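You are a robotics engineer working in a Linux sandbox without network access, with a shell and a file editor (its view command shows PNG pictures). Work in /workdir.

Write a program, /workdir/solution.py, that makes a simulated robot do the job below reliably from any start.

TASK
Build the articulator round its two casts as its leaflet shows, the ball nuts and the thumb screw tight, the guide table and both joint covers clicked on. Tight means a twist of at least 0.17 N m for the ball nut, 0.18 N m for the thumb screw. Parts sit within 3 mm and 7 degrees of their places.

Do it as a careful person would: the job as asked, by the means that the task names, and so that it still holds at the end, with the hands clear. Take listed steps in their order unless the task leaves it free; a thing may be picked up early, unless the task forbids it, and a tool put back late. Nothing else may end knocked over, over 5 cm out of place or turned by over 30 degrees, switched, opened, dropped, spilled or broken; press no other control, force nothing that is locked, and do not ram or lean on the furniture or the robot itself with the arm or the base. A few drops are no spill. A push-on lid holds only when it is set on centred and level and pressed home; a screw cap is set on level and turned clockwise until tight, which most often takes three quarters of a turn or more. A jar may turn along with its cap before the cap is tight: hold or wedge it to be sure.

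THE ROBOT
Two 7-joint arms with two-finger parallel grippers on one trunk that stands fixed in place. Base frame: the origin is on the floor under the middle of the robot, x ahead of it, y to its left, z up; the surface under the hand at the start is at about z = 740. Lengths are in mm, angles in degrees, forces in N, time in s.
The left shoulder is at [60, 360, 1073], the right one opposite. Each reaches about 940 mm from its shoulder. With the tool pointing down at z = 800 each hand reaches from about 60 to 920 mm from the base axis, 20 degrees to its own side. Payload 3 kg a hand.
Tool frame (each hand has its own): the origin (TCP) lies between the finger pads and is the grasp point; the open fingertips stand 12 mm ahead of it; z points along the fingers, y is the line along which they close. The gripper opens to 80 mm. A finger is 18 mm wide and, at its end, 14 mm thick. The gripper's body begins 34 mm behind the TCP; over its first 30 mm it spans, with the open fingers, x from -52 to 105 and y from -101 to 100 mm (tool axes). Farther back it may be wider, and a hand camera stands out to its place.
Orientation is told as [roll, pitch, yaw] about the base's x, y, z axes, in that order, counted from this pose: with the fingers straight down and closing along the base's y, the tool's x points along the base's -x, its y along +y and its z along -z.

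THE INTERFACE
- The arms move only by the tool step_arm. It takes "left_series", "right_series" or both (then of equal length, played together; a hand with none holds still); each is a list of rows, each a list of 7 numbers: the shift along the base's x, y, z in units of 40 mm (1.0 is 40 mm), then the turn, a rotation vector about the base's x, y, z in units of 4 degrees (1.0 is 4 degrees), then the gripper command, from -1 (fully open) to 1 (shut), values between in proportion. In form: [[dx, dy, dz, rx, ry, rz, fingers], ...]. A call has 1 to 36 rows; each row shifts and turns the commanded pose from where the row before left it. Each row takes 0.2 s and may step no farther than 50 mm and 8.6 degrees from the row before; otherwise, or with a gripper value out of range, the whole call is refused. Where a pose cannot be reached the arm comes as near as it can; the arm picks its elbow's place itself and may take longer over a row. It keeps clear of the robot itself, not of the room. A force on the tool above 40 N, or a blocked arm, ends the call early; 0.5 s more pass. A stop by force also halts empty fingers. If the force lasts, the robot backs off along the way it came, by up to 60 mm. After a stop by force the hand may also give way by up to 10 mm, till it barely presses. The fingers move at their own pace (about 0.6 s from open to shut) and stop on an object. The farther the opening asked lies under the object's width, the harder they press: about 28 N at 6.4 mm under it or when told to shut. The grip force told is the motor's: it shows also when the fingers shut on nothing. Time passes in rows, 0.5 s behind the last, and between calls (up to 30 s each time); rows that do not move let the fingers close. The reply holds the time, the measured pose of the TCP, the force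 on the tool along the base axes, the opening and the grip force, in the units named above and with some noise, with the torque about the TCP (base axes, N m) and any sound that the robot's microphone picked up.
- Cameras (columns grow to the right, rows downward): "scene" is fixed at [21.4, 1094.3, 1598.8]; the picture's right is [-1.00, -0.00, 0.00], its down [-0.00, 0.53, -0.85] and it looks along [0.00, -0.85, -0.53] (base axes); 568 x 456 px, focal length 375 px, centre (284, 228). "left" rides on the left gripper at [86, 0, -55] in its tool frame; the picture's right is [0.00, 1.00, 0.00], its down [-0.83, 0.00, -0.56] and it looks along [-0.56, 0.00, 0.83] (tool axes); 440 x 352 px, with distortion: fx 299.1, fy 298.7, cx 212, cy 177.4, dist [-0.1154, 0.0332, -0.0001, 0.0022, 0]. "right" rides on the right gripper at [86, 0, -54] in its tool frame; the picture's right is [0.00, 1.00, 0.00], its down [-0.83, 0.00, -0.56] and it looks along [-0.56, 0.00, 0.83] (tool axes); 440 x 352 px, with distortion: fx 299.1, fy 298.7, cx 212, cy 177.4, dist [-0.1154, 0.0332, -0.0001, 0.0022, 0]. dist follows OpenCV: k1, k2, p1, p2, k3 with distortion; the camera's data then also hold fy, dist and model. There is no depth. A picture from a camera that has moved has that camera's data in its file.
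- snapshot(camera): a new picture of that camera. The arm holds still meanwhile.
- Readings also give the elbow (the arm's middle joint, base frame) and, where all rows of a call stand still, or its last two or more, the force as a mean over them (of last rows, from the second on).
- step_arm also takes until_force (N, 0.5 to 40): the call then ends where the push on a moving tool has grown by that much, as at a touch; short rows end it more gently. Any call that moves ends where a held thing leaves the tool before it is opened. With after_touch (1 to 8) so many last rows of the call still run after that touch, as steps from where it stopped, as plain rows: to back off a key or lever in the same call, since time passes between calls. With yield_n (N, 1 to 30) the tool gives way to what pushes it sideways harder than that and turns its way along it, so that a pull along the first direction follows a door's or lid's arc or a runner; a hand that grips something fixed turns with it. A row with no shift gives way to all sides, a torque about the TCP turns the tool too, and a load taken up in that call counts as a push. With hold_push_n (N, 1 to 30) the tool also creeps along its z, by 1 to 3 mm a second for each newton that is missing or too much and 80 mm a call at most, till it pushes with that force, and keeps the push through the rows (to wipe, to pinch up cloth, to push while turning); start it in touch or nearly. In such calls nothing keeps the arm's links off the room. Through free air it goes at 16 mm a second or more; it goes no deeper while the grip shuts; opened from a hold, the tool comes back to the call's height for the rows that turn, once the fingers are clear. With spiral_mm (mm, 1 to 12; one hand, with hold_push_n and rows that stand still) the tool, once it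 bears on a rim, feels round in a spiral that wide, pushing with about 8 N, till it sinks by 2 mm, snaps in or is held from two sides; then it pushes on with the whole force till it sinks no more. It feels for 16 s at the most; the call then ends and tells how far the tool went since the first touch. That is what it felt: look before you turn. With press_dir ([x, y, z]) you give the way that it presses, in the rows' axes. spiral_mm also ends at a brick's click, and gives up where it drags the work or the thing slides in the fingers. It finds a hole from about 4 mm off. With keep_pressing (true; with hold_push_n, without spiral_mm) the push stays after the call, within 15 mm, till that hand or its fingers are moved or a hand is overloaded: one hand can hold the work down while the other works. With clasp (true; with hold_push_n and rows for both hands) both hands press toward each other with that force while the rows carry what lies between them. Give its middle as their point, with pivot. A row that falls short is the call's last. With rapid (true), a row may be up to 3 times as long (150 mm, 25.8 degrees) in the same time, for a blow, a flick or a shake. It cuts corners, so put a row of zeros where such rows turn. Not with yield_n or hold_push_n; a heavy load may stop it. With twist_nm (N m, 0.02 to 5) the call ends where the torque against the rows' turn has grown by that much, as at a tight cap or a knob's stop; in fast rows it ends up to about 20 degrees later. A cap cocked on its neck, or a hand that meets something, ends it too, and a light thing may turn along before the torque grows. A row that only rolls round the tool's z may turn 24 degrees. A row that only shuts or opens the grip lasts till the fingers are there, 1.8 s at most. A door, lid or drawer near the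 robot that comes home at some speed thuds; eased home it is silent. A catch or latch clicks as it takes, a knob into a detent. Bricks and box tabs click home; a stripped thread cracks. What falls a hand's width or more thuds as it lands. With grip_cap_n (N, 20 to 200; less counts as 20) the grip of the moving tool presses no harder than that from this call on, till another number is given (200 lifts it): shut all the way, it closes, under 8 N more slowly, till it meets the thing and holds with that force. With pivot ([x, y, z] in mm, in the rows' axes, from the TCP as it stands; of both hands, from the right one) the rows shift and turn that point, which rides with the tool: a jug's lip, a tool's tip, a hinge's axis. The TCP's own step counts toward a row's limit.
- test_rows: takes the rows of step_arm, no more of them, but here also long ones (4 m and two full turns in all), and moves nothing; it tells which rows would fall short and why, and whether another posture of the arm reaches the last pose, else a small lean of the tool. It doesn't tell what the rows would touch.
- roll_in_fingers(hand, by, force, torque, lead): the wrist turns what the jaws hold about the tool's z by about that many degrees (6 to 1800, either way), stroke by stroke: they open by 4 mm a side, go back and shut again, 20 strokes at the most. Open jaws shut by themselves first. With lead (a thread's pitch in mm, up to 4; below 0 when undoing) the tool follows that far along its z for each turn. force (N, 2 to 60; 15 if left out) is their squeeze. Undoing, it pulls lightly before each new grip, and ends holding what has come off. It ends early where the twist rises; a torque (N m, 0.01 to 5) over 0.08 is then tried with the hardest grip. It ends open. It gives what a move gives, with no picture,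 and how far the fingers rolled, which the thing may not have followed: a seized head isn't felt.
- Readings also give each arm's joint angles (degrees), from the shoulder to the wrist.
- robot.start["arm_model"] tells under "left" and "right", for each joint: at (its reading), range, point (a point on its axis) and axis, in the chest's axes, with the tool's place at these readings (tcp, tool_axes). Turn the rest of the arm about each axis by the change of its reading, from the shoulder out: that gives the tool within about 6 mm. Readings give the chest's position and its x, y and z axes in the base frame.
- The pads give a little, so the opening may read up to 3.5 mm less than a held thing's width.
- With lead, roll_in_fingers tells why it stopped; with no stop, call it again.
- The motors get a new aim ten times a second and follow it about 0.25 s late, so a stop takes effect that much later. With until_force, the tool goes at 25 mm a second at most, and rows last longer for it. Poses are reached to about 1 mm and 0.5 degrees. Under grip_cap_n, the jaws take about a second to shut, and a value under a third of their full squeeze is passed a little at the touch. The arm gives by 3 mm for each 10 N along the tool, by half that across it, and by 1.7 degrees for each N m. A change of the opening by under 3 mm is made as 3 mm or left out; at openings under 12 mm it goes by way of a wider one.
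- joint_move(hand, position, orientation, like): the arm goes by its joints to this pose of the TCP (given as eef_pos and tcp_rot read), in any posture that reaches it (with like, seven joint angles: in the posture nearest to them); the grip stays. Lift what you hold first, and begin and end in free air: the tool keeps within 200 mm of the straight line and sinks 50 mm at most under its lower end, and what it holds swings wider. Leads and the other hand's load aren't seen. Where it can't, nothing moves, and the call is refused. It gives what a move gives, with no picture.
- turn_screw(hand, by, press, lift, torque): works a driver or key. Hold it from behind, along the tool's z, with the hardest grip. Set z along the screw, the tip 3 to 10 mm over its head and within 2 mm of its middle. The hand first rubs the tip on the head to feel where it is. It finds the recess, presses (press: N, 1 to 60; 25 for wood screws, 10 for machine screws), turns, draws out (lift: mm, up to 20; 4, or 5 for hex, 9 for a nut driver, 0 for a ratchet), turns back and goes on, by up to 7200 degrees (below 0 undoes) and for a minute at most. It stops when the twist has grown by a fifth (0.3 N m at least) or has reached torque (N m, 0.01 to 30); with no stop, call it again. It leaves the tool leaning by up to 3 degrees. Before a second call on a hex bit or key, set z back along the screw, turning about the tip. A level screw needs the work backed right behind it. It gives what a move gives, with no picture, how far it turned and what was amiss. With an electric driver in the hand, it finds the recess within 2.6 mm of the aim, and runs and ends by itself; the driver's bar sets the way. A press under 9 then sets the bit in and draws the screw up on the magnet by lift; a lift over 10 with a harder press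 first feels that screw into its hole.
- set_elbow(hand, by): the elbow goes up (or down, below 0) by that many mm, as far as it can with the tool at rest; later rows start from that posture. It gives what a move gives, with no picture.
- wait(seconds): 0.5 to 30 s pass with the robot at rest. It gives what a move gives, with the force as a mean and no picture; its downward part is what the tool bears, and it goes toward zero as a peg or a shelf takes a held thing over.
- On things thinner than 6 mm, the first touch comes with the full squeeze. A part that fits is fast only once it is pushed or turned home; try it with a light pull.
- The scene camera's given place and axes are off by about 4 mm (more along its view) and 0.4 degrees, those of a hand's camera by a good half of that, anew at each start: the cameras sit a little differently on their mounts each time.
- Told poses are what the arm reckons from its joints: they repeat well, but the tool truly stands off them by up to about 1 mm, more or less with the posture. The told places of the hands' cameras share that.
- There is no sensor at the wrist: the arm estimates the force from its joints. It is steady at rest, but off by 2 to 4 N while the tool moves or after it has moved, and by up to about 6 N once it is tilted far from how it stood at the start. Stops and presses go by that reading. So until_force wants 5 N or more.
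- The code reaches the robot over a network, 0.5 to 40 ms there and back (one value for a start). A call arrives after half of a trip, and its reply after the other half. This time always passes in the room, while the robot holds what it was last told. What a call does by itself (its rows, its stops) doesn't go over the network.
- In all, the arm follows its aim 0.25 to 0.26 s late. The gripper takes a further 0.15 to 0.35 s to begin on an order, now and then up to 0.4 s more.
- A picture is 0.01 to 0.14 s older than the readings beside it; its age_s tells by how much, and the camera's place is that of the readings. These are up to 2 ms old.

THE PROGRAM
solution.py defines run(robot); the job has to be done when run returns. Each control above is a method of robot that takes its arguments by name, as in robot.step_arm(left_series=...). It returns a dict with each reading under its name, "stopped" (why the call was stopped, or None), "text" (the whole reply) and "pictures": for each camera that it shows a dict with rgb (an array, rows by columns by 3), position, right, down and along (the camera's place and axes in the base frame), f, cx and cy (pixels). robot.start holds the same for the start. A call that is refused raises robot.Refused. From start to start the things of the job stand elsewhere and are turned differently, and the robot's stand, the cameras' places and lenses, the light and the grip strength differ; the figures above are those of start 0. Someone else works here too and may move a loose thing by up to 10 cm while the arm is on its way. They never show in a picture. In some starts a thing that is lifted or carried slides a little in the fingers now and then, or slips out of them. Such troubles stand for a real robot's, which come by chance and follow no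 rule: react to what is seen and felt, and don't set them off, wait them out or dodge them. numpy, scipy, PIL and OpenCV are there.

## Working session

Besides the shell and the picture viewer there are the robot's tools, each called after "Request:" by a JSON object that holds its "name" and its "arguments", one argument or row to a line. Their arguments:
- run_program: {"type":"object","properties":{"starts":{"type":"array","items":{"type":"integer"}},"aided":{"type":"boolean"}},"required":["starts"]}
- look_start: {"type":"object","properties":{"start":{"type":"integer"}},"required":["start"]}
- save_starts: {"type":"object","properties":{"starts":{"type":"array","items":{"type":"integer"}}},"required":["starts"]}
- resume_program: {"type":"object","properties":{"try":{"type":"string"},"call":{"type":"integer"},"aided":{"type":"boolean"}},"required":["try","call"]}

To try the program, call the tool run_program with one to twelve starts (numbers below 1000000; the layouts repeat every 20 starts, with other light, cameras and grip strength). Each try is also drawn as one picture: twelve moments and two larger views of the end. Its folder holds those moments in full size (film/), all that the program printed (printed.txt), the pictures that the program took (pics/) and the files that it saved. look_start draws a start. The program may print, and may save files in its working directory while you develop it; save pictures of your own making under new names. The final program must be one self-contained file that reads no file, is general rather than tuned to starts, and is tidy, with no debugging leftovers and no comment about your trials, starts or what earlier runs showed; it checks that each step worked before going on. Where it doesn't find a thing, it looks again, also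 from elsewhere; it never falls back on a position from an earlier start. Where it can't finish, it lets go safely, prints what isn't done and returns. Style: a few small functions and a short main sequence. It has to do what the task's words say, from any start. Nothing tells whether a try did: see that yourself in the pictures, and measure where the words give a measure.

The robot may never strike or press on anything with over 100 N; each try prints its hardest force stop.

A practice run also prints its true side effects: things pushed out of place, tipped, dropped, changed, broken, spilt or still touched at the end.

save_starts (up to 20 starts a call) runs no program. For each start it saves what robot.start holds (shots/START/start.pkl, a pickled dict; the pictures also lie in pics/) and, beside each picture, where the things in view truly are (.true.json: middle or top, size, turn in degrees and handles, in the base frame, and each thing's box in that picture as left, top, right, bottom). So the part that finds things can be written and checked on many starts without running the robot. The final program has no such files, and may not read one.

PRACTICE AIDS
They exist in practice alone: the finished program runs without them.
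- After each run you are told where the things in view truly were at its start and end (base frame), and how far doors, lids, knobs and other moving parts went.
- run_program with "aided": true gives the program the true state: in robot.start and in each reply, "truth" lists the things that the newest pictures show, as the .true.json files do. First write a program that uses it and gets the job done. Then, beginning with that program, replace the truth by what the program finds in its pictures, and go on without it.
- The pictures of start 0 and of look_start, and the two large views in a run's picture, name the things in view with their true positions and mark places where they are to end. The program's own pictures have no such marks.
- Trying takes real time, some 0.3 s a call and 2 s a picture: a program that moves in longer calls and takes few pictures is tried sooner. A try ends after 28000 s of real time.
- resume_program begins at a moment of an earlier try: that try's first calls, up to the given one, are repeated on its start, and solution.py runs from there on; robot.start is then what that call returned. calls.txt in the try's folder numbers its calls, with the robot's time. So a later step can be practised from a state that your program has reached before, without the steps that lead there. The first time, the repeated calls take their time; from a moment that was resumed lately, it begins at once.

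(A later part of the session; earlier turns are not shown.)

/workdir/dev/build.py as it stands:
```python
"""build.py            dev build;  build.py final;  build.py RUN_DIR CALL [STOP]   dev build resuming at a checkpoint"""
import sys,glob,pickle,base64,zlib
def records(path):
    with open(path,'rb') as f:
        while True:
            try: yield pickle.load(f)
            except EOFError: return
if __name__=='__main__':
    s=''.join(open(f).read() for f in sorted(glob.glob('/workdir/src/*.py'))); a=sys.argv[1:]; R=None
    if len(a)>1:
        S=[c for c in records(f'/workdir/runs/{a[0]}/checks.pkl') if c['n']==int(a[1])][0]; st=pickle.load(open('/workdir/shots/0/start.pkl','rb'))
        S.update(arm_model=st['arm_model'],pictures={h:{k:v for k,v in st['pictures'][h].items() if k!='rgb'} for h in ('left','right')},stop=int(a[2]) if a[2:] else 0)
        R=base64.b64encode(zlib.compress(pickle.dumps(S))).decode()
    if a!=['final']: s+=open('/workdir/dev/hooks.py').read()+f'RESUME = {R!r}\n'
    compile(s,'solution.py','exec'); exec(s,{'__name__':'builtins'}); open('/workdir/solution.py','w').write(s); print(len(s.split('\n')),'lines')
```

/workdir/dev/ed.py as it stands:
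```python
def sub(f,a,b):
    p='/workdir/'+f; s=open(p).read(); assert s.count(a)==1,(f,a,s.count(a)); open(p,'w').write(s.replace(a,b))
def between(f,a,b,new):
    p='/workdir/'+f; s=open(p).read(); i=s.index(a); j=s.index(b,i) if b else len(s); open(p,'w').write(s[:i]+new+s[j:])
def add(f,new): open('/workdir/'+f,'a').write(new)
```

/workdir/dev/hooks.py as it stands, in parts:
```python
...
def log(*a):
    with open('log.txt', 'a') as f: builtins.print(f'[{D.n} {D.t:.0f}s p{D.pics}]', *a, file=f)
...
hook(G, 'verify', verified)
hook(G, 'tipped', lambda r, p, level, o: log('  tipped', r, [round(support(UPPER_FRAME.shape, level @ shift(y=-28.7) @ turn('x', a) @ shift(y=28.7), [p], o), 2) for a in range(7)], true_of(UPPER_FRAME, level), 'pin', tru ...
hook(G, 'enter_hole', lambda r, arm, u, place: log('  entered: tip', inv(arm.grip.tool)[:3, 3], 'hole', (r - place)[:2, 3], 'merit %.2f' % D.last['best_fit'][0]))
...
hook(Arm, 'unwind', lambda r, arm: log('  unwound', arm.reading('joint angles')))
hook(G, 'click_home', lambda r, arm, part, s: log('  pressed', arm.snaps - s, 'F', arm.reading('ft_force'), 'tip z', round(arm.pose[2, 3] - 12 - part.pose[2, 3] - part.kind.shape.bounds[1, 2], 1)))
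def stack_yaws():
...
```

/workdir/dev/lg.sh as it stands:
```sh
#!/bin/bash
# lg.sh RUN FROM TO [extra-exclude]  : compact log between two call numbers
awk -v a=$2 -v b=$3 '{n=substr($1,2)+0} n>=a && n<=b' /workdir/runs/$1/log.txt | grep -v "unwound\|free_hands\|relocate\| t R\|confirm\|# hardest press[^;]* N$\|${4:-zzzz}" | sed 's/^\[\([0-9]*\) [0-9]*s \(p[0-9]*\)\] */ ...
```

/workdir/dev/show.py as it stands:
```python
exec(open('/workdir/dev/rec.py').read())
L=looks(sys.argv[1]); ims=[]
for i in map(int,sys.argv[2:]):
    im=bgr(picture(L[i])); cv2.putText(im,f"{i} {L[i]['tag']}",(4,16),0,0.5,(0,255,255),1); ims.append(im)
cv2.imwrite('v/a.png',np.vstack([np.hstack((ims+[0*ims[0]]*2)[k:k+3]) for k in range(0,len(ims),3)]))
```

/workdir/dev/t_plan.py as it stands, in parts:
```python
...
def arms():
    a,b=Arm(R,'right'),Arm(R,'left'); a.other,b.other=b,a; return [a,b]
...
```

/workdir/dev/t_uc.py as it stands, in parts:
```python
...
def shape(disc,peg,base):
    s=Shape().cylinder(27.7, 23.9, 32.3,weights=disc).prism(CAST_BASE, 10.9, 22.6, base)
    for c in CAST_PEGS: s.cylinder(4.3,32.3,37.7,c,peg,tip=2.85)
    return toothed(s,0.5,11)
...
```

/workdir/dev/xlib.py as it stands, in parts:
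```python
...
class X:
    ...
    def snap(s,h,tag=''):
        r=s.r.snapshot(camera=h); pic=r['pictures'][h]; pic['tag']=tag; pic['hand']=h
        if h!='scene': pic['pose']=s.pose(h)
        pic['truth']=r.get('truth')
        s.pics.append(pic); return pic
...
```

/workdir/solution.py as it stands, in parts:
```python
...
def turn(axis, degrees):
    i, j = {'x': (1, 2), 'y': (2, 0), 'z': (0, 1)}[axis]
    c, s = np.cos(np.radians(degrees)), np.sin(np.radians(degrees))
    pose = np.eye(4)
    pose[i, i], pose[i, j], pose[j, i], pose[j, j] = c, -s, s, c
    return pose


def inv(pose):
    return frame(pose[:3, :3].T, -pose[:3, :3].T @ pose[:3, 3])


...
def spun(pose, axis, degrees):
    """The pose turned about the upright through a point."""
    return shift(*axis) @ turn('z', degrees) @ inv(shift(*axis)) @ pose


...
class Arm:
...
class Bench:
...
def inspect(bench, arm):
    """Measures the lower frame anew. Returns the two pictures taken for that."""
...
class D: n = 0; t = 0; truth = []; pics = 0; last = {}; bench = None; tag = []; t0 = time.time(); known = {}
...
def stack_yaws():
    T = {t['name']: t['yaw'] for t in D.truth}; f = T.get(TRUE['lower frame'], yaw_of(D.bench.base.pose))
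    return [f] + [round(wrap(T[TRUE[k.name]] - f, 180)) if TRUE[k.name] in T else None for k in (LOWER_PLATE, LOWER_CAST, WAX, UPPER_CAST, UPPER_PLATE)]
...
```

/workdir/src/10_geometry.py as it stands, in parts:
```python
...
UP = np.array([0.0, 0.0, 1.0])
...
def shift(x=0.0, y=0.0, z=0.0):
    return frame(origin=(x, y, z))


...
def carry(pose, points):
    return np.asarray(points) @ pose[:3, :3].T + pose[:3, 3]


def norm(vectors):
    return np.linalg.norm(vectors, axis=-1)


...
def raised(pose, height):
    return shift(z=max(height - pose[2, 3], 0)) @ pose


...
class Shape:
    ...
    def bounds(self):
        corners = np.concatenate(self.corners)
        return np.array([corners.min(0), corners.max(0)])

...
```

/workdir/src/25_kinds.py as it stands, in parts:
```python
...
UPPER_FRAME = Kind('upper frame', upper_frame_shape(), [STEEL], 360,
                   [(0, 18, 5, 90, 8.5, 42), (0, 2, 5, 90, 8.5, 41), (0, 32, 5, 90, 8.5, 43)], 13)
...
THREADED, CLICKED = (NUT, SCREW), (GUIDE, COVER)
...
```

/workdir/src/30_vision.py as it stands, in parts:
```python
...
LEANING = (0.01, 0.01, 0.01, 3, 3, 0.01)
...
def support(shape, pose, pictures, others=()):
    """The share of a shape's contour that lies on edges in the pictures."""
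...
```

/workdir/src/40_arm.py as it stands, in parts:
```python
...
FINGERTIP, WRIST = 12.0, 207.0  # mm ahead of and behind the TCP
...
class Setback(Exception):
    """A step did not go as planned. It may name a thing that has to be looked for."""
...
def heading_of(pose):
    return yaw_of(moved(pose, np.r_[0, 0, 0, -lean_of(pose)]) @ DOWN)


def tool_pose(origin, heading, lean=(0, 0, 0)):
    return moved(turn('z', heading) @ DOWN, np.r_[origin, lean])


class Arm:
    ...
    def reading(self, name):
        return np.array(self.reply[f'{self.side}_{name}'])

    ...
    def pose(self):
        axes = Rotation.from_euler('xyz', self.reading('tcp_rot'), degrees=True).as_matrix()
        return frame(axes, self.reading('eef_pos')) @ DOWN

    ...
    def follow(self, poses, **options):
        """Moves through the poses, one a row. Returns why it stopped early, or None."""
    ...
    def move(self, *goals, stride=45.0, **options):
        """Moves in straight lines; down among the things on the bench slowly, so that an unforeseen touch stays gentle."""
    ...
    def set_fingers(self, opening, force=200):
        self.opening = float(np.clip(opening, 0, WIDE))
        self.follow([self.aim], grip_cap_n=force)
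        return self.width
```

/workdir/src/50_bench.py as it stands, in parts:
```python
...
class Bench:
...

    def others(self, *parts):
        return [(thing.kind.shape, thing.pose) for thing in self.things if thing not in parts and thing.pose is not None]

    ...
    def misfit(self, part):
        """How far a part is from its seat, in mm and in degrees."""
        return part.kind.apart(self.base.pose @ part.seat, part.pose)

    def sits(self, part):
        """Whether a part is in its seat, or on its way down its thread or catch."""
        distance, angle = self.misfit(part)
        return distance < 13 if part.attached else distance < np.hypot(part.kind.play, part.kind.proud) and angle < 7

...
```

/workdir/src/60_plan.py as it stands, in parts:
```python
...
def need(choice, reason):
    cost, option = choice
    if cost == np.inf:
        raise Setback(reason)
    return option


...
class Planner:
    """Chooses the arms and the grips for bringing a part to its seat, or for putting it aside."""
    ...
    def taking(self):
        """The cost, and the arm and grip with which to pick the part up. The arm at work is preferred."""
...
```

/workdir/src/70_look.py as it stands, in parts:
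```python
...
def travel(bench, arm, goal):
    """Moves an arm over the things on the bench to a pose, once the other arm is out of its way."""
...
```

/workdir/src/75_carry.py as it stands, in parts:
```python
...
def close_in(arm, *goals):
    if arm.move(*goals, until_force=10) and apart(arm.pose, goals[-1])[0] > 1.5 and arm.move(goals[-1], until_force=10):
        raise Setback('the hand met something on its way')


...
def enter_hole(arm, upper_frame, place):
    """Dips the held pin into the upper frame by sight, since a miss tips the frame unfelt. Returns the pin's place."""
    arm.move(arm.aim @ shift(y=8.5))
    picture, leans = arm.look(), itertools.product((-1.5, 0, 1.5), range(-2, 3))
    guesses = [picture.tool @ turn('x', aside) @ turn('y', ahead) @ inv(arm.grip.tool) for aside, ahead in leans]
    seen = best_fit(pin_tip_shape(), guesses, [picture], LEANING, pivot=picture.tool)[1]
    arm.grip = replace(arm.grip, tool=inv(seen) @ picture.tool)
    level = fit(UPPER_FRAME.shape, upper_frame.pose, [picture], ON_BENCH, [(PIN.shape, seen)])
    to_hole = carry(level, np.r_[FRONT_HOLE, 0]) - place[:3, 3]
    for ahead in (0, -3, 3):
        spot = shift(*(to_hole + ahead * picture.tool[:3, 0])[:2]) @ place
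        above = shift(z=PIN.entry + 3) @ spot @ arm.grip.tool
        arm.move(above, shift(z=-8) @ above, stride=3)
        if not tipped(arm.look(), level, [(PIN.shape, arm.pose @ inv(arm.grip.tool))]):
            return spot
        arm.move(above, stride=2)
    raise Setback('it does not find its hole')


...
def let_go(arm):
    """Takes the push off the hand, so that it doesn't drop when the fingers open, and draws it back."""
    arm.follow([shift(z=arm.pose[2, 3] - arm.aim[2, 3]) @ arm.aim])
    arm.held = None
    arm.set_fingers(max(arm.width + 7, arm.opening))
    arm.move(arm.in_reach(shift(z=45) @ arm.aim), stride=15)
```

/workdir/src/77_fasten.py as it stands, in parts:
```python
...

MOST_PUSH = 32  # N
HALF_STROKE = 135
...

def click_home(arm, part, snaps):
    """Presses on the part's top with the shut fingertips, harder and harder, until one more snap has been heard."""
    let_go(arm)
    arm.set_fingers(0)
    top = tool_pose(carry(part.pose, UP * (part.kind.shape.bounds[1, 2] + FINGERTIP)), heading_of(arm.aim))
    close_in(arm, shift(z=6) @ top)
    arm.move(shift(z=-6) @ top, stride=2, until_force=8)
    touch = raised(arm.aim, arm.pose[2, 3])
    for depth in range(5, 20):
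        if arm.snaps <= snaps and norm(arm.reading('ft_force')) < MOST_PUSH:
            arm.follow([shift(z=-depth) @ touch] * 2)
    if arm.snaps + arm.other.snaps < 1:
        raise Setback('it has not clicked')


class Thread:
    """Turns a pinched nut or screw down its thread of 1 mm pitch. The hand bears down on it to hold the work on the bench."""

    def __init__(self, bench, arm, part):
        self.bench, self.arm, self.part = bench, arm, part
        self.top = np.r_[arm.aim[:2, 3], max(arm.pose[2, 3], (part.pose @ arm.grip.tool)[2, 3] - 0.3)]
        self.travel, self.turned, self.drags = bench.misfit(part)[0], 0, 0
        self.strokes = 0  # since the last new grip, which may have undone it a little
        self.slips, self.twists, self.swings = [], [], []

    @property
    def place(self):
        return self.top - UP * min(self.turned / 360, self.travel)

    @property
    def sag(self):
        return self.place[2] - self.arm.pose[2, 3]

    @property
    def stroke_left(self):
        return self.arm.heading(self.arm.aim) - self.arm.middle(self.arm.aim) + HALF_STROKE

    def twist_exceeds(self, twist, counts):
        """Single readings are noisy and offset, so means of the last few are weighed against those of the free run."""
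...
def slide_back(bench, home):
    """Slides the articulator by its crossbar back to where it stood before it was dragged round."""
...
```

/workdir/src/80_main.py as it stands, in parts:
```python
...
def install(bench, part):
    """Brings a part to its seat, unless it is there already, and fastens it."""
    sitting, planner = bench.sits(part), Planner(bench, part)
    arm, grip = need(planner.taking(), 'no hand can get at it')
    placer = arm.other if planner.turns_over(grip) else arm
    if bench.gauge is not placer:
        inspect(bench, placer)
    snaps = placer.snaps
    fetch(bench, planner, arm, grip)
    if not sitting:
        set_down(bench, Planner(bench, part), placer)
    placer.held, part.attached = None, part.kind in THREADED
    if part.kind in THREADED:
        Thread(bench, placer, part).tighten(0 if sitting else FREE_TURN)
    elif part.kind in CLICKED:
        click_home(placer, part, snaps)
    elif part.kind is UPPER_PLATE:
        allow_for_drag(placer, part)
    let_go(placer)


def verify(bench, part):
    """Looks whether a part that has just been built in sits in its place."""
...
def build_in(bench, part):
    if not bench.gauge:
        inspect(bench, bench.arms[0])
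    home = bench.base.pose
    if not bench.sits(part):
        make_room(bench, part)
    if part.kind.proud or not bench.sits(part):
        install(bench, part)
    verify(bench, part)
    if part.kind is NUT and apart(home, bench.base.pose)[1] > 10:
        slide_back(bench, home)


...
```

```bash
cd /workdir && python3 - <<'EOF'
exec(open('/workdir/dev/ed.py').read())
between('src/77_fasten.py','def click_home(','class Thread:','''def click_home(bench, part):
    """Presses on the part's top with shut fingertips, harder and harder, until it is heard to snap."""
    arm, grip = need(Planner(bench, part).taking(), 'no hand can press it home')
    top = tool_pose(carry(part.pose, UP * (part.kind.shape.bounds[1, 2] + FINGERTIP)), heading_of(part.pose @ grip.tool))
    travel(bench, arm, shift(z=30) @ top)
    arm.set_fingers(0)
    close_in(arm, shift(z=6) @ top)
    arm.move(shift(z=-6) @ top, stride=2, until_force=8)
    touch = raised(arm.aim, arm.pose[2, 3])
    for depth in range(5, 20):
        if not bench.clicked and norm(arm.reading('ft_force')) < MOST_PUSH:
            arm.follow([shift(z=-depth) @ touch] * 2)
    let_go(arm)
    if not bench.clicked:
        raise Setback('it has not clicked')


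''')
sub('src/50_bench.py','''    def others(self, *parts):''','''    @property
    def clicked(self):
        """Whether a snap has been heard during this step, and no pop that undid it."""
        return sum(arm.snaps for arm in self.arms) > 0

    def others(self, *parts):''')
sub('src/50_bench.py','''down its thread or catch."""
        distance, angle = self.misfit(part)
''','''down its thread."""
        if part.kind in CLICKED:
            return self.clicked
        distance, angle = self.misfit(part)
''')
sub('src/80_main.py',"    snaps = placer.snaps\n","")
sub('src/80_main.py','''    elif part.kind in CLICKED:
        click_home(placer, part, snaps)
''','')
sub('src/80_main.py','''    let_go(placer)
''','''    let_go(placer)
    if part.kind in CLICKED and not bench.clicked:
        click_home(bench, part)
''')
sub('src/80_main.py',"if part.kind.proud or not bench.sits(part):","if part.kind in THREADED or not bench.sits(part):")
sub('dev/hooks.py',"lambda r, arm, part, s: log('  pressed', arm.snaps - s, 'F', arm.reading('ft_force'), 'tip z', round(arm.pose[2, 3] - 12 - part.pose[2, 3] - part.kind.shape.bounds[1, 2], 1))","lambda r, b, part: log('  pressed', b.arms[0].side)")
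EOF
grep -h "pressed" runs/040_*/log.txt | sed 's/.*pressed//' | awk '{printf "%s;", $0}' | sed 's/  */ /g'; echo; for r in 205:Wax 205:Crossbar 211:Upper; do grep -B5 -A9 "!! ${r#*:}.*it does" runs/040_start${r%:*}/log.txt | grep -v "relocate\|free_hands\|unwound" | sed 's/  */ /g' | cut -c1-130; echo; done
```

```text
 1 F [-7. -3. 21.1] tip z -0.4; 1 F [-2.8 -1.3 13.8] tip z -0.2; 1 F [-3.1 0.3 13. ] tip z -0.3; 1 F [-8.4 -7.2 21.9] tip z -0.4; 1 F [-5.9 -4.7 20. ] tip z 0.0; 1 F [-5.8 -4.1 11. ] tip z -0.2; 1 F [-6.3 -4.6 24.9] tip z -1.1; 1 F [-8.6 7.2 23.2] tip z -0.3; 1 F [-3.9 -3.5 14.9] tip z -0.5; 1 F [-4.2 2.9 22.2] tip z -0.0; 1 F [-2.5 4.8 21.9] tip z -0.2; 1 F [-7.8 -4.6 21.1] tip z -0.3; 1 F [-4.3 2.8 19.6] tip z -0.3; 1 F [-3.5 -2.5 16.1] tip z 0.3; 1 F [-3.1 -2.3 11.6] tip z -0.5; 1 F [-3.4 4.8 13.7] tip z -0.1; 1 F [-4.1 7.8 19.9] tip z -0.0; 1 F [-6.5 -3.9 23.4] tip z -0.4; 1 F [-2.9 5.5 16.8] tip z 0.0; 1 F [-4.2 -3.4 15.6] tip z -0.1; 1 F [-5.8 6.7 21.5] tip z -0.3; 1 F [-5.4 3. 22.9] tip z -0.1; 1 F [-3.8 -1.6 16.1] tip z -0.6; 1 F [-10.4 -3.7 21.3] tip z -0.6; 1 F [-4.6 -1.5 14.9] tip z -0.6; 1 F [-5.4 -2.7 16.1] tip z 0.8; 1 F [-6.5 -0.6 21.5] tip z -0.8; 1 F [-6.6 -1.3 23.5] tip z -0.6; 1 F [-4.3 3.9 18.8] tip z -0.6; 1 F [-1.7 2.4 11.2] tip z -0.5;
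[132 274s p49] regard 0.76 was 0.70 d [ 1.5 0. -0.4] [-0. -0.2 -0. ] w 16.5 TRUE d[1. 0.2 0.3] yaw 0 tilt 0
[132 274s p49] confirm 0.66
[134 279s p49] down [ 0.8 -0.3 -0.3] F [-0.7 -0.9 0.5]
[141 290s p51] frame right 0.57 [696.9 -75.2 740. ] yaw -89.2 tilt 0.0 TRUE d[-0.6 0.3 -0. ] yaw 0 tilt 0
[141 290s p51] verify c0.57 [0.8 2.7 3. ] yaw 0.6 tilt 3.6 TRUE d[2.8 0.2 1.6] yaw -1 tilt 4
[141 290s p51] !! Wax bite: it does not sit in its place.
[157 328s p57] find wax bite 0.51 [699.3 -75.8 799.5] yaw -90.3 tilt 0.0
[161 350s p59] frame left 0.58 [694.5 -76.1 740. ] yaw -89.5 tilt 0.0 TRUE d[ 1.9 1.1 -0. ] yaw 0 tilt 0
[166 368s p61] frame right 0.57 [697. -75.4 740. ] yaw -89.3 tilt 0.0 TRUE d[-0.7 0.5 -0. ] yaw 0 tilt 0
[166 368s p61] pick right lean 0 at [-24.8 12. 13. ] room 5.7 36
[168 372s p62] recheck1 c0.65 [699.6 -76.1 799.5] yaw -89.1 tilt 0.0 TRUE d[-0.6 1.1 -0.9] yaw -1 tilt 4
[170 377s p63] recheck2 c0.52 [699.5 -76.1 799.5] yaw -89.4 tilt 0.0 TRUE d[-0.5 1.1 -0.8] yaw -1 tilt 4
[172 380s p64] picked w 16.5 16.4 off [-0.6 -0.3 0.3] yaw 0.5 tilt 0.1

[259 540s p94] recheck1 c0.51 [768.6 96.3 740. ] yaw 89.6 tilt 0.0 TRUE d[ 1.4 -1.3 0.1] yaw 0 tilt 0
[261 544s p95] recheck2 c0.27 [768.6 96.5 740. ] yaw 89.6 tilt 0.0 TRUE d[ 1.4 -1.5 0.1] yaw 0 tilt 0
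[263 546s p96] picked w 21.6 27.2 off [-0.7 0.7 0.4] yaw -0.5 tilt 0.4
[265 548s p97] regard 0.51 was 0.46 d [-1.3 0.1 0.8] [ 0. -0.6 0. ] w 21.6 TRUE d[ 2.7 -2.2 -0.2] yaw 0 tilt 0
[265 548s p97] confirm 0.42
[280 577s p97] !! Crossbar: it does not come to rest in its place.
[283 584s p98] regard 0.34 was 0.29 d [-1.1 0.8 3. ] [-0. -0.5 -0. ] w 21.6 TRUE d[ 2.4 -2.3 -0.7] yaw 1 tilt 0
[285 588s p98] down [-0.4 0.1 1.2] F [-1.6 1.2 0.7]
[302 622s p104] find crossbar 0.67 [486.7 249.3 740. ] yaw -59.3 tilt 0.0
[306 632s p106] frame left 0.55 [694.5 -76.3 740. ] yaw -89.5 tilt 0.0 TRUE d[ 1.8 1.4 -0. ] yaw 1 tilt 0
[311 649s p108] frame right 0.60 [697. -75.4 740. ] yaw -89.4 tilt 0.0 TRUE d[-0.6 0.5 -0. ] yaw 0 tilt 0
[311 649s p108] pick right lean 0 at [30. 0. 13.5] room 9.9 42

[461 727s p140] recheck1 c0.61 [561.1 105.6 740. ] yaw -85.7 tilt 0.0 TRUE d[ 0.7 -0. 0.1] yaw -0 tilt 0
[463 732s p141] recheck2 c0.34 [561.1 105.8 740. ] yaw -85.7 tilt 0.0 TRUE d[ 0.8 -0.3 0.1] yaw -0 tilt 0
[465 734s p142] picked w 41.0 32.9 off [ 0.8 -0.2 0.2] yaw -0.4 tilt 0.2
[467 737s p143] regard 0.39 was 0.15 d [ 0.1 -0.3 3.5] [0. 1.6 0. ] ADOPTED w 40.3 TRUE d[ 3.9 -0.3 -3.1] yaw -0 tilt 3
[467 737s p143] confirm 0.68
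[482 765s p143] !! Upper frame: it does not come to rest in its place.
[485 772s p144] regard 0.53 was 0.18 d [-1.1 -0. 1.6] [ 0. -8.3 -0. ] ADOPTED w 40.3 TRUE d[ 0.1 4.6 -1.2] yaw 0 tilt 8
[487 776s p144] down [ 1. 0.3 -1. ] F [ 1. -0.3 -2.4]
[509 810s p153] find upper frame 0.59 [530.4 134.9 740. ] yaw 0.1 tilt 0.0
[513 825s p155] frame left 0.66 [580.7 -90.9 740.1] yaw -88.1 tilt 0.0 TRUE d[-0.4 0.2 -0.1] yaw 0 tilt 0
[513 825s p155] pick left lean 0 at [ 0. 2. 13.5] room 9.4 61
[515 833s p156] recheck1 c0.66 [530.7 136.4 740. ] yaw -0.1 tilt 0.0 TRUE d[0.3 0.5 0.2] yaw 0 tilt 0
[517 838s p157] recheck2 c0.57 [530.7 136.3 740. ] yaw -0.1 tilt 0.0 TRUE d[0.3 0.6 0.2] yaw 0 tilt 0
```

```bash
cd /workdir && sed -i 's/MOST_PUSH = 32/MOST_PUSH = 34/' src/77_fasten.py && python3 dev/build.py 040_start209 492 13
```

```text
1988 lines
```

Request:
{"name": "resume_program", "arguments": {
  "try": "040_start209",
  "call": 492,
  "aided": true
}}

```text
start 209: the program ran to its end; ended at 852 s after 22 calls; force stops 0; side effects: none; picture: runs/041_start209/film.png
truly, at the start (base frame, mm): lower articulator frame middle [577.0, -204.0, 791.0], turned -82.0 degrees; articulator pillar middle [725.0, -386.0, 799.0], turned -89.0 degrees; articulator pillar middle [726.0, -436.0, 799.0], turned -89.0 degrees; articulator crossbar middle [672.0, 4.0, 745.0], turned -92.0 degrees; lower mounting plate middle [315.0, -389.0, 747.0], turned 170.0 degrees; mounted lower cast middle [614.0, -334.0, 757.0], turned -9.0 degrees; wax bite record middle [419.0, -256.0, 744.0], turned 133.0 degrees; mounted upper cast middle [623.0, -453.0, 759.0], turned -54.0 degrees; upper mounting plate middle [517.0, -385.0, 745.0], turned 1.0 degrees; upper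 articulator frame middle [489.0, 99.0, 745.0], turned 162.0 degrees; incisal pin middle [727.0, -485.0, 804.0], turned -89.0 degrees; ball nut middle [441.0, -108.0, 752.0], turned 7.0 degrees; ball nut middle [371.0, -140.0, 752.0], turned -165.0 degrees; incisal guide table middle [555.0, -57.0, 749.0], turned 145.0 degrees; thumb screw middle [610.0, -119.0, 758.0], turned -87.0 degrees; joint cover middle [722.0, 86.0, 747.0], turned 97.0 degrees
truly, at the end (base frame, mm): lower articulator frame middle [578.0, -204.0, 791.0], turned -84.0 degrees; articulator pillar middle [639.0, -142.0, 790.0], turned -74.0 degrees; articulator pillar middle [651.0, -251.0, 790.0], turned -135.0 degrees; articulator crossbar middle [645.0, -197.0, 828.0], turned -84.0 degrees; mounted lower cast middle [586.0, -203.0, 783.0], turned -84.0 degrees; wax bite record middle [584.0, -203.0, 801.0], turned -82.0 degrees; mounted upper cast middle [584.0, -204.0, 821.0], turned -80.0 degrees; upper articulator frame middle [579.0, -203.0, 849.0], turned -84.0 degrees; incisal pin middle [514.0, -209.0, 827.0], turned -55.0 degrees; incisal guide table middle [514.0, -210.0, 758.0], turned 71.0 degrees; thumb screw middle [380.0, 166.0, 758.0], turned -126.0 degrees; joint cover middle [722.0, 86.0, 747.0], turned 97.0 degrees; joint cover middle [504.0, -52.0, 747.0], turned -112.0 degrees; lower flask half middle [495.0, -653.0, 755.0], turned -90.0 degrees; bridge mould middle [495.0, -550.0, 753.0], turned -90.0 degrees; lower flask half middle [582.0, -653.0, 755.0], turned -90.0 degrees
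The articulator is built.
```

```bash
cd /workdir && dev/lg.sh 041_start209 497 600; python3 dev/build.py 040_start209 492 13; cat >> solution.py <<'EOF'
_bf = best_fit
def best_fit(shape, guesses, pictures, freedom, *a, **k):
    m, P = _bf(shape, guesses, pictures, freedom, *a, **k)
    T = pictures[0].tool
    return (m, T @ turn('y', 2.8) @ inv(T) @ P) if freedom is LEANING else (m, P)
EOF
```

```text
498 p3 picked w 14.4 35.6 off [-0.2 -0. 0.2] yaw 0.0 tilt 0.0
500 p4 regard 0.63 was 0.58 d [0. -0.1 0.3] [-0. -0. -0.] w 14.4 TRUE d[0.6 0.2 -0.5] yaw 0 tilt 1
504 p6 tipped False [np.float64(0.66), np.float64(0.55), np.float64(0.44), np.float64(0.32), np.float64(0.29), np.float64(0.29), np.float64(0.27)] TRUE d[0.8 0.5 -0.2] ya
504 p6 entered: tip [1.4 -0.2 113.8] hole [-0.1 0.7] merit 0.60
505 p6 down [0.6 0.4 0.6] F [-0.8 -0.1 0.6]
513 p8 frame right 0.65 [585. -203.3 740.] yaw -84.1 tilt 0.0 TRUE d[0.3 0. 0.] yaw 0 tilt 0
513 p8 verify c0.58 [-1.4 0.4 -0.] yaw 44.6 tilt 0.0 TRUE d[0.6 1.6 0.4] yaw 0 tilt 0
514 p8 !! The articulator is built.
514 p8 end real 1313
1988 lines
```

Request:
{"name": "resume_program", "arguments": {
  "try": "040_start209",
  "call": 492,
  "aided": true
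}}

```text
start 209: the program ran to its end; ended at 854 s after 27 calls; force stops 0; side effects: none; picture: runs/042_start209/film.png
truly, at the start (base frame, mm): lower articulator frame middle [577.0, -204.0, 791.0], turned -82.0 degrees; articulator pillar middle [725.0, -386.0, 799.0], turned -89.0 degrees; articulator pillar middle [726.0, -436.0, 799.0], turned -89.0 degrees; articulator crossbar middle [672.0, 4.0, 745.0], turned -92.0 degrees; lower mounting plate middle [315.0, -389.0, 747.0], turned 170.0 degrees; mounted lower cast middle [614.0, -334.0, 757.0], turned -9.0 degrees; wax bite record middle [419.0, -256.0, 744.0], turned 133.0 degrees; mounted upper cast middle [623.0, -453.0, 759.0], turned -54.0 degrees; upper mounting plate middle [517.0, -385.0, 745.0], turned 1.0 degrees; upper articulator frame middle [489.0, 99.0, 745.0], turned 162.0 degrees; incisal pin middle [727.0, -485.0, 804.0], turned -89.0 degrees; ball nut middle [441.0, -108.0, 752.0], turned 7.0 degrees; ball nut middle [371.0, -140.0, 752.0], turned -165.0 degrees; incisal guide table middle [555.0, -57.0, 749.0], turned 145.0 degrees; thumb screw middle [610.0, -119.0, 758.0], turned -87.0 degrees; joint cover middle [722.0, 86.0, 747.0], turned 97.0 degrees
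truly, at the end (base frame, mm): lower articulator frame middle [578.0, -204.0, 791.0], turned -84.0 degrees; articulator pillar middle [639.0, -142.0, 790.0], turned -74.0 degrees; articulator pillar middle [651.0, -251.0, 790.0], turned -135.0 degrees; articulator crossbar middle [645.0, -197.0, 828.0], turned -84.0 degrees; mounted lower cast middle [586.0, -203.0, 783.0], turned -84.0 degrees; wax bite record middle [584.0, -203.0, 801.0], turned -82.0 degrees; mounted upper cast middle [584.0, -204.0, 821.0], turned -80.0 degrees; upper articulator frame middle [579.0, -204.0, 849.0], turned -84.0 degrees; incisal pin middle [513.0, -210.0, 827.0], turned -56.0 degrees; incisal guide table middle [514.0, -210.0, 758.0], turned 71.0 degrees; joint cover middle [504.0, -52.0, 747.0], turned -112.0 degrees; lower flask half middle [495.0, -653.0, 755.0], turned -90.0 degrees; bridge mould middle [495.0, -550.0, 753.0], turned -90.0 degrees; lower flask half middle [582.0, -653.0, 755.0], turned -90.0 degrees; bridge mould middle [582.0, -550.0, 753.0], turned -90.0 degrees; flask clamp base middle [550.0, -805.0, 771.0], turned -90.0 degrees
The articulator is built.
```

```bash
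cd /workdir; dev/lg.sh 042_start209 497 600; OMP_NUM_THREADS=1 python3 dev/show.py 042_start209 4 5 6
```

```text
498 p3 picked w 14.8 35.1 off [-0.3 -0. 0.3] yaw 0.0 tilt 0.0
500 p4 regard 0.35 was 0.32 d [0. -0. 0.2] [0. -0. -0.] w 14.4 TRUE d[0.9 -1. 0.7] yaw 0 tilt 2
504 p6 tipped True [np.float64(0.26), np.float64(0.26), np.float64(0.29), np.float64(0.35), np.float64(0.49), np.float64(0.6), np.float64(0.43)] TRUE d[-0.2 0.5 1.8] yaw 
507 p7 tipped True [np.float64(0.24), np.float64(0.23), np.float64(0.27), np.float64(0.29), np.float64(0.38), np.float64(0.5), np.float64(0.45)] TRUE d[-0.2 0.5 2.8] yaw 
510 p8 tipped False [np.float64(0.48), np.float64(0.48), np.float64(0.37), np.float64(0.29), np.float64(0.27), np.float64(0.26), np.float64(0.24)] TRUE d[0.8 0.5 -0.2] ya
510 p8 entered: tip [6.7 -3.1 113.5] hole [-1.4 -2.] merit 0.58
511 p8 down [0.6 -0.1 0.6] F [-1.4 -0.1 0.9]
518 p10 frame right 0.63 [585.1 -203. 740.] yaw -84.2 tilt 0.0 TRUE d[0.2 -0.3 0.] yaw 0 tilt 0
518 p10 verify c0.50 [2.3 -0.6 -0.] yaw 40.0 tilt 0.0 TRUE d[-0.5 0.3 0.4] yaw 0 tilt 3
519 p10 !! The articulator is built.
519 p10 end real 108
```

View /workdir/v/a.png

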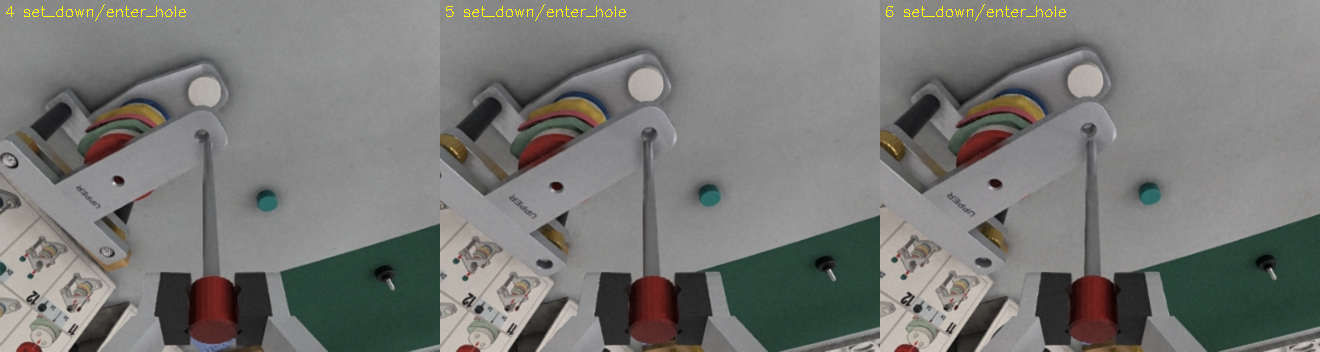

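```bash
cd /workdir && python3 - <<'EOF'
exec(open('/workdir/dev/ed.py').read())
sub('src/75_carry.py','arm.aim @ shift(y=8.5)','arm.aim @ shift(0, 10, -4)')
sub('src/75_carry.py','shift(z=-8) @ above','shift(z=-7.5) @ above')
sub('dev/hooks.py',"[round(support(UPPER_FRAME.shape, level @ shift(y=-28.7) @ turn('x', a) @ shift(y=28.7), [p], o), 2) for a in range(7)]","[int(100 * support(UPPER_FRAME.shape, level @ shift(y=-28.7) @ turn('x', a) @ shift(y=28.7), [p], o)) for a in range(7)]")
EOF
python3 dev/build.py 040_start216 221 12
```

```text
1988 lines
```

Request:
{"name": "resume_program", "arguments": {
  "try": "040_start216",
  "call": 221,
  "aided": true
}}

```text
start 216: the program ran to its end; ended at 750 s after 272 calls; force stops 0; side effects: none; picture: runs/043_start216/film.png
truly, at the start (base frame, mm): lower articulator frame middle [608.0, -165.0, 791.0], turned -89.0 degrees; articulator pillar middle [718.0, -387.0, 799.0], turned -91.0 degrees; articulator pillar middle [717.0, -437.0, 799.0], turned -91.0 degrees; articulator crossbar middle [670.0, -5.0, 745.0], turned -90.0 degrees; lower mounting plate middle [372.0, -296.0, 747.0], turned 125.0 degrees; mounted lower cast middle [562.0, -331.0, 757.0], turned -91.0 degrees; wax bite record middle [730.0, -311.0, 744.0], turned -89.0 degrees; mounted upper cast middle [393.0, -191.0, 759.0], turned 149.0 degrees; upper mounting plate middle [483.0, -447.0, 745.0], turned -23.0 degrees; upper articulator frame middle [547.0, -10.0, 745.0], turned -90.0 degrees; incisal pin middle [715.0, -486.0, 804.0], turned -91.0 degrees; ball nut middle [722.0, 45.0, 752.0], turned 15.0 degrees; ball nut middle [470.0, -226.0, 752.0], turned -99.0 degrees; incisal guide table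 middle [658.0, -333.0, 749.0], turned 133.0 degrees; thumb screw middle [630.0, -450.0, 758.0], turned -51.0 degrees; joint cover middle [384.0, 8.0, 747.0], turned 138.0 degrees
truly, at the end (base frame, mm): lower articulator frame middle [607.0, -165.0, 791.0], turned -91.0 degrees; articulator crossbar middle [674.0, -166.0, 828.0], turned 88.0 degrees; lower mounting plate middle [615.0, -165.0, 764.0], turned 88.0 degrees; mounted lower cast middle [615.0, -165.0, 783.0], turned -91.0 degrees; wax bite record middle [613.0, -164.0, 801.0], turned -91.0 degrees; mounted upper cast middle [613.0, -165.0, 821.0], turned -89.0 degrees; upper articulator frame middle [608.0, -165.0, 849.0], turned -91.0 degrees; incisal pin middle [715.0, -486.0, 804.0], turned -91.0 degrees; ball nut middle [673.0, -221.0, 845.0], turned 45.0 degrees; incisal guide table middle [542.0, -163.0, 758.0], turned 96.0 degrees; thumb screw middle [630.0, -450.0, 758.0], turned -51.0 degrees; joint cover middle [384.0, 8.0, 747.0], turned 138.0 degrees; joint cover middle [619.0, 92.0, 747.0], turned -139.0 degrees; lower flask half middle [495.0, -653.0, 755.0], turned -90.0 degrees; bridge mould middle [495.0, -550.0, 753.0], turned -90.0 degrees; lower flask half middle [582.0, -653.0, 755.0], turned -90.0 degrees
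The articulator is built.
```

```bash
cd /workdir; dev/lg.sh 043_start216 232 900 "recheck\|regard\|picked" | grep -v "sw -\?0\.[0-9] .*[^T]$" | cut -c1-110 | head -50
```

```text
318 p23 t 2185 0.45B sw -0.6 z0.5 F8 est -89.8 -90.0 TIGHT
325 p25 frame right 0.67 [614.7 -164.5 740.] yaw -90.3 tilt 0.0 TRUE d[-0.3 -0.5 0.] yaw 0 tilt 0
325 p25 verify c0.37 [0.3 -0.1 0.] yaw -8.6 tilt 0.0 TRUE d[0. -0.1 0.3] yaw 0 tilt 0
325 p25 ==== ball nut real 807
325 p25 pick right lean 0 at [0. -0. 15.] room 10.1 45
335 p29 down [0. -0.1 0.] F [1.7 0.3 -1.]
468 p62 t 2288 0.08 sw -0.1 z-1.6 F7 est -91.6 -91.0 TIGHT
475 p64 frame right 0.69 [614.2 -164.2 740.] yaw -91.4 tilt 0.0 TRUE d[0.2 -1. 0.] yaw 0 tilt 0
475 p64 verify c0.51 [0.1 -0.2 -0.] yaw -7.2 tilt 0.0 TRUE d[0.2 -0.4 0.3] yaw 0 tilt 0
475 p64 ==== upper frame real 1351
475 p64 pick right lean 0 at [-0. 2. 13.5] room 9.4 61
485 p68 down [0.7 -0.3 -0.1] F [-1. -1.8 -2.1]
492 p70 frame right 0.64 [614.2 -164.1 740.] yaw -91.4 tilt 0.0 TRUE d[0.1 -1. 0.] yaw 0 tilt 0
492 p70 verify c0.59 [0.3 0.4 0.] yaw 0.1 tilt 0.0 TRUE d[0.6 -1. -0.2] yaw 0 tilt 0
492 p70 stack yaws [-91.0, -1, 0, 0, 2, 2]
493 p70 !! The articulator is built.
493 p70 end real 1394
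```

```bash
cd /workdir && sed -i 's/\[:14\]$/[:24]/' dev/t_tw.py && OMP_NUM_THREADS=1 python3 dev/t_tw.py 043_start216; dev/lg.sh 043_start216 400 470 | cut -d' ' -f4-9 | tr '\n' ';'; python3 dev/build.py 040_start216 347 12; cat >> solution.py <<'EOF'
def _run(robot):
    left, right = Arm(robot, 'left'), Arm(robot, 'right'); left.other, right.other = right, left
    bench = D.bench = Bench([left, right]); inspect(bench, bench.arms[0])
    slide_back(bench, shift(615.5, -164.7, 740) @ turn('z', -89)); log(stack_yaws())
    slide_back(bench, spun(bench.base.pose, bench.parts[9].centre, -20)); log(stack_yaws())
    slide_back(bench, shift(615.5, -164.7, 740) @ turn('z', -89)); log(stack_yaws())
EOF
```

```text
216 11 long 0.05±0.06 fine 0.00±0.05 | 45:-1 56:16 67:33 72:45
216 12 long 0.03±0.08 fine 0.02±0.06 | 61:17 69:37 69:18 69:9 69:-19s 69:40 69:16 69:15 69:-7s 69:25 69:13 69:20s 69:-1 69:26s 70:37 70:22s 70:3 70:8
2070 0.08 sw 0.0 z0.4 F12;2082 0.01 sw 0.0 z0.4 F12;2094 -0.01 sw 0.2 z0.3 F13;2106 -0.07 sw 0.2 z0.3 F12;2118 0.07 sw -0.1 z0.3 F13;2130 -0.05 sw -0.1 z0.2 F11;2142 0.08 sw -0.2 z0.2 F8;2154 0.17 sw 0.1 z0.1 F9;2166 0.37B sw 0.2 z-0.1 F7;2173 0.18 sw 0.0 z-0.8 F9;2180 0.09 sw -0.0 z-1.3 F5;2192 -0.19Bslip sw -0.0 z-2.0 F5;2199 0.40B sw -0.3 z-0.6 F8;2206 0.16 sw -0.2 z-1.1 F9;2213 0.15 sw 0.0 z-1.5 F8;2225 -0.07Bslip sw -0.1 z-2.1 F6;2232 0.25B sw 0.2 z0.3 F9;2239 0.13 sw -0.2 z-0.4 F7;2246 0.20Bslip sw 0.1 z-1.3 F6;2253 -0.01 sw 0.1 z-1.7 F7;2260 0.26Bslip sw -0.1 z-2.0 F9;2267 0.37B sw -0.5 z0.2 F10;2274 0.22Bslip sw -0.3 z-0.7 F8;2281 0.03 sw 0.1 z-1.2 F6;2288 0.08 sw -0.1 z-1.6 F7;1988 lines
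```

Request:
{"name": "resume_program", "arguments": {
  "try": "040_start216",
  "call": 347,
  "aided": true
}}

```text
start 216: the program ran to its end; ended at 645 s after 37 calls; force stops 0; side effects: none; picture: runs/044_start216/film.png
truly, at the start (base frame, mm): lower articulator frame middle [608.0, -165.0, 791.0], turned -89.0 degrees; articulator pillar middle [718.0, -387.0, 799.0], turned -91.0 degrees; articulator pillar middle [717.0, -437.0, 799.0], turned -91.0 degrees; articulator crossbar middle [670.0, -5.0, 745.0], turned -90.0 degrees; lower mounting plate middle [372.0, -296.0, 747.0], turned 125.0 degrees; mounted lower cast middle [562.0, -331.0, 757.0], turned -91.0 degrees; wax bite record middle [730.0, -311.0, 744.0], turned -89.0 degrees; mounted upper cast middle [393.0, -191.0, 759.0], turned 149.0 degrees; upper mounting plate middle [483.0, -447.0, 745.0], turned -23.0 degrees; upper articulator frame middle [547.0, -10.0, 745.0], turned -90.0 degrees; incisal pin middle [715.0, -486.0, 804.0], turned -91.0 degrees; ball nut middle [722.0, 45.0, 752.0], turned 15.0 degrees; ball nut middle [470.0, -226.0, 752.0], turned -99.0 degrees; incisal guide table middle [658.0, -333.0, 749.0], turned 133.0 degrees; thumb screw middle [630.0, -450.0, 758.0], turned -51.0 degrees; joint cover middle [384.0, 8.0, 747.0], turned 138.0 degrees
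truly, at the end (base frame, mm): lower articulator frame middle [607.0, -164.0, 791.0], turned -90.0 degrees; articulator pillar middle [674.0, -108.0, 790.0], turned -81.0 degrees; articulator pillar middle [674.0, -219.0, 790.0], turned -45.0 degrees; articulator crossbar middle [674.0, -163.0, 828.0], turned 91.0 degrees; lower mounting plate middle [614.0, -164.0, 764.0], turned 90.0 degrees; mounted lower cast middle [614.0, -164.0, 783.0], turned -89.0 degrees; wax bite record middle [613.0, -164.0, 801.0], turned -88.0 degrees; mounted upper cast middle [613.0, -164.0, 821.0], turned -87.0 degrees; upper mounting plate middle [614.0, -165.0, 840.0], turned 93.0 degrees; upper articulator frame middle [548.0, -9.0, 745.0], turned -89.0 degrees; incisal pin middle [715.0, -486.0, 804.0], turned -91.0 degrees; ball nut middle [674.0, -109.0, 845.0], turned -114.0 degrees; incisal guide table middle [542.0, -165.0, 758.0], turned 98.0 degrees; thumb screw middle [630.0, -450.0, 758.0], turned -51.0 degrees; joint cover middle [384.0, 8.0, 747.0], turned 138.0 degrees; screw rack middle [730.0, -90.0, 753.0], turned -90.0 degrees
```

```bash
cd /workdir && dev/lg.sh 044_start216 0 900 | cut -c1-130
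```

```text
351 p2 frame right 0.68 [593.3 -113.1 740.] yaw -129.6 tilt 0.0 TRUE d[0.4 -0.6 0.] yaw -0 tilt 0
351 p2 slide_back
362 p4 frame right 0.64 [614.6 -163.7 740.] yaw -90.2 tilt 0.0 TRUE d[0.8 -0.4 -0.] yaw 0 tilt 0
362 p4 [-90.0, 0, 1, 1, 2, 2]
362 p4 slide_back
373 p6 frame right 0.60 [598.5 -140.3 740.] yaw -109.8 tilt 0.0 TRUE d[0.4 -0.2 -0.] yaw -0 tilt 0
373 p6 [-110.0, 0, 1, 1, 2, 3]
373 p6 slide_back
384 p8 frame right 0.67 [613.9 -163.6 740.] yaw -89.6 tilt 0.0 TRUE d[0.4 -0.3 -0.] yaw -0 tilt 0
384 p8 [-90.0, 0, 1, 2, 3, 3]
384 p8 end real 621
```

```bash
cd /workdir && rm -rf old/src_v9 && cp -r src old/src_v9 && python3 dev/build.py
```

```text
1988 lines
```

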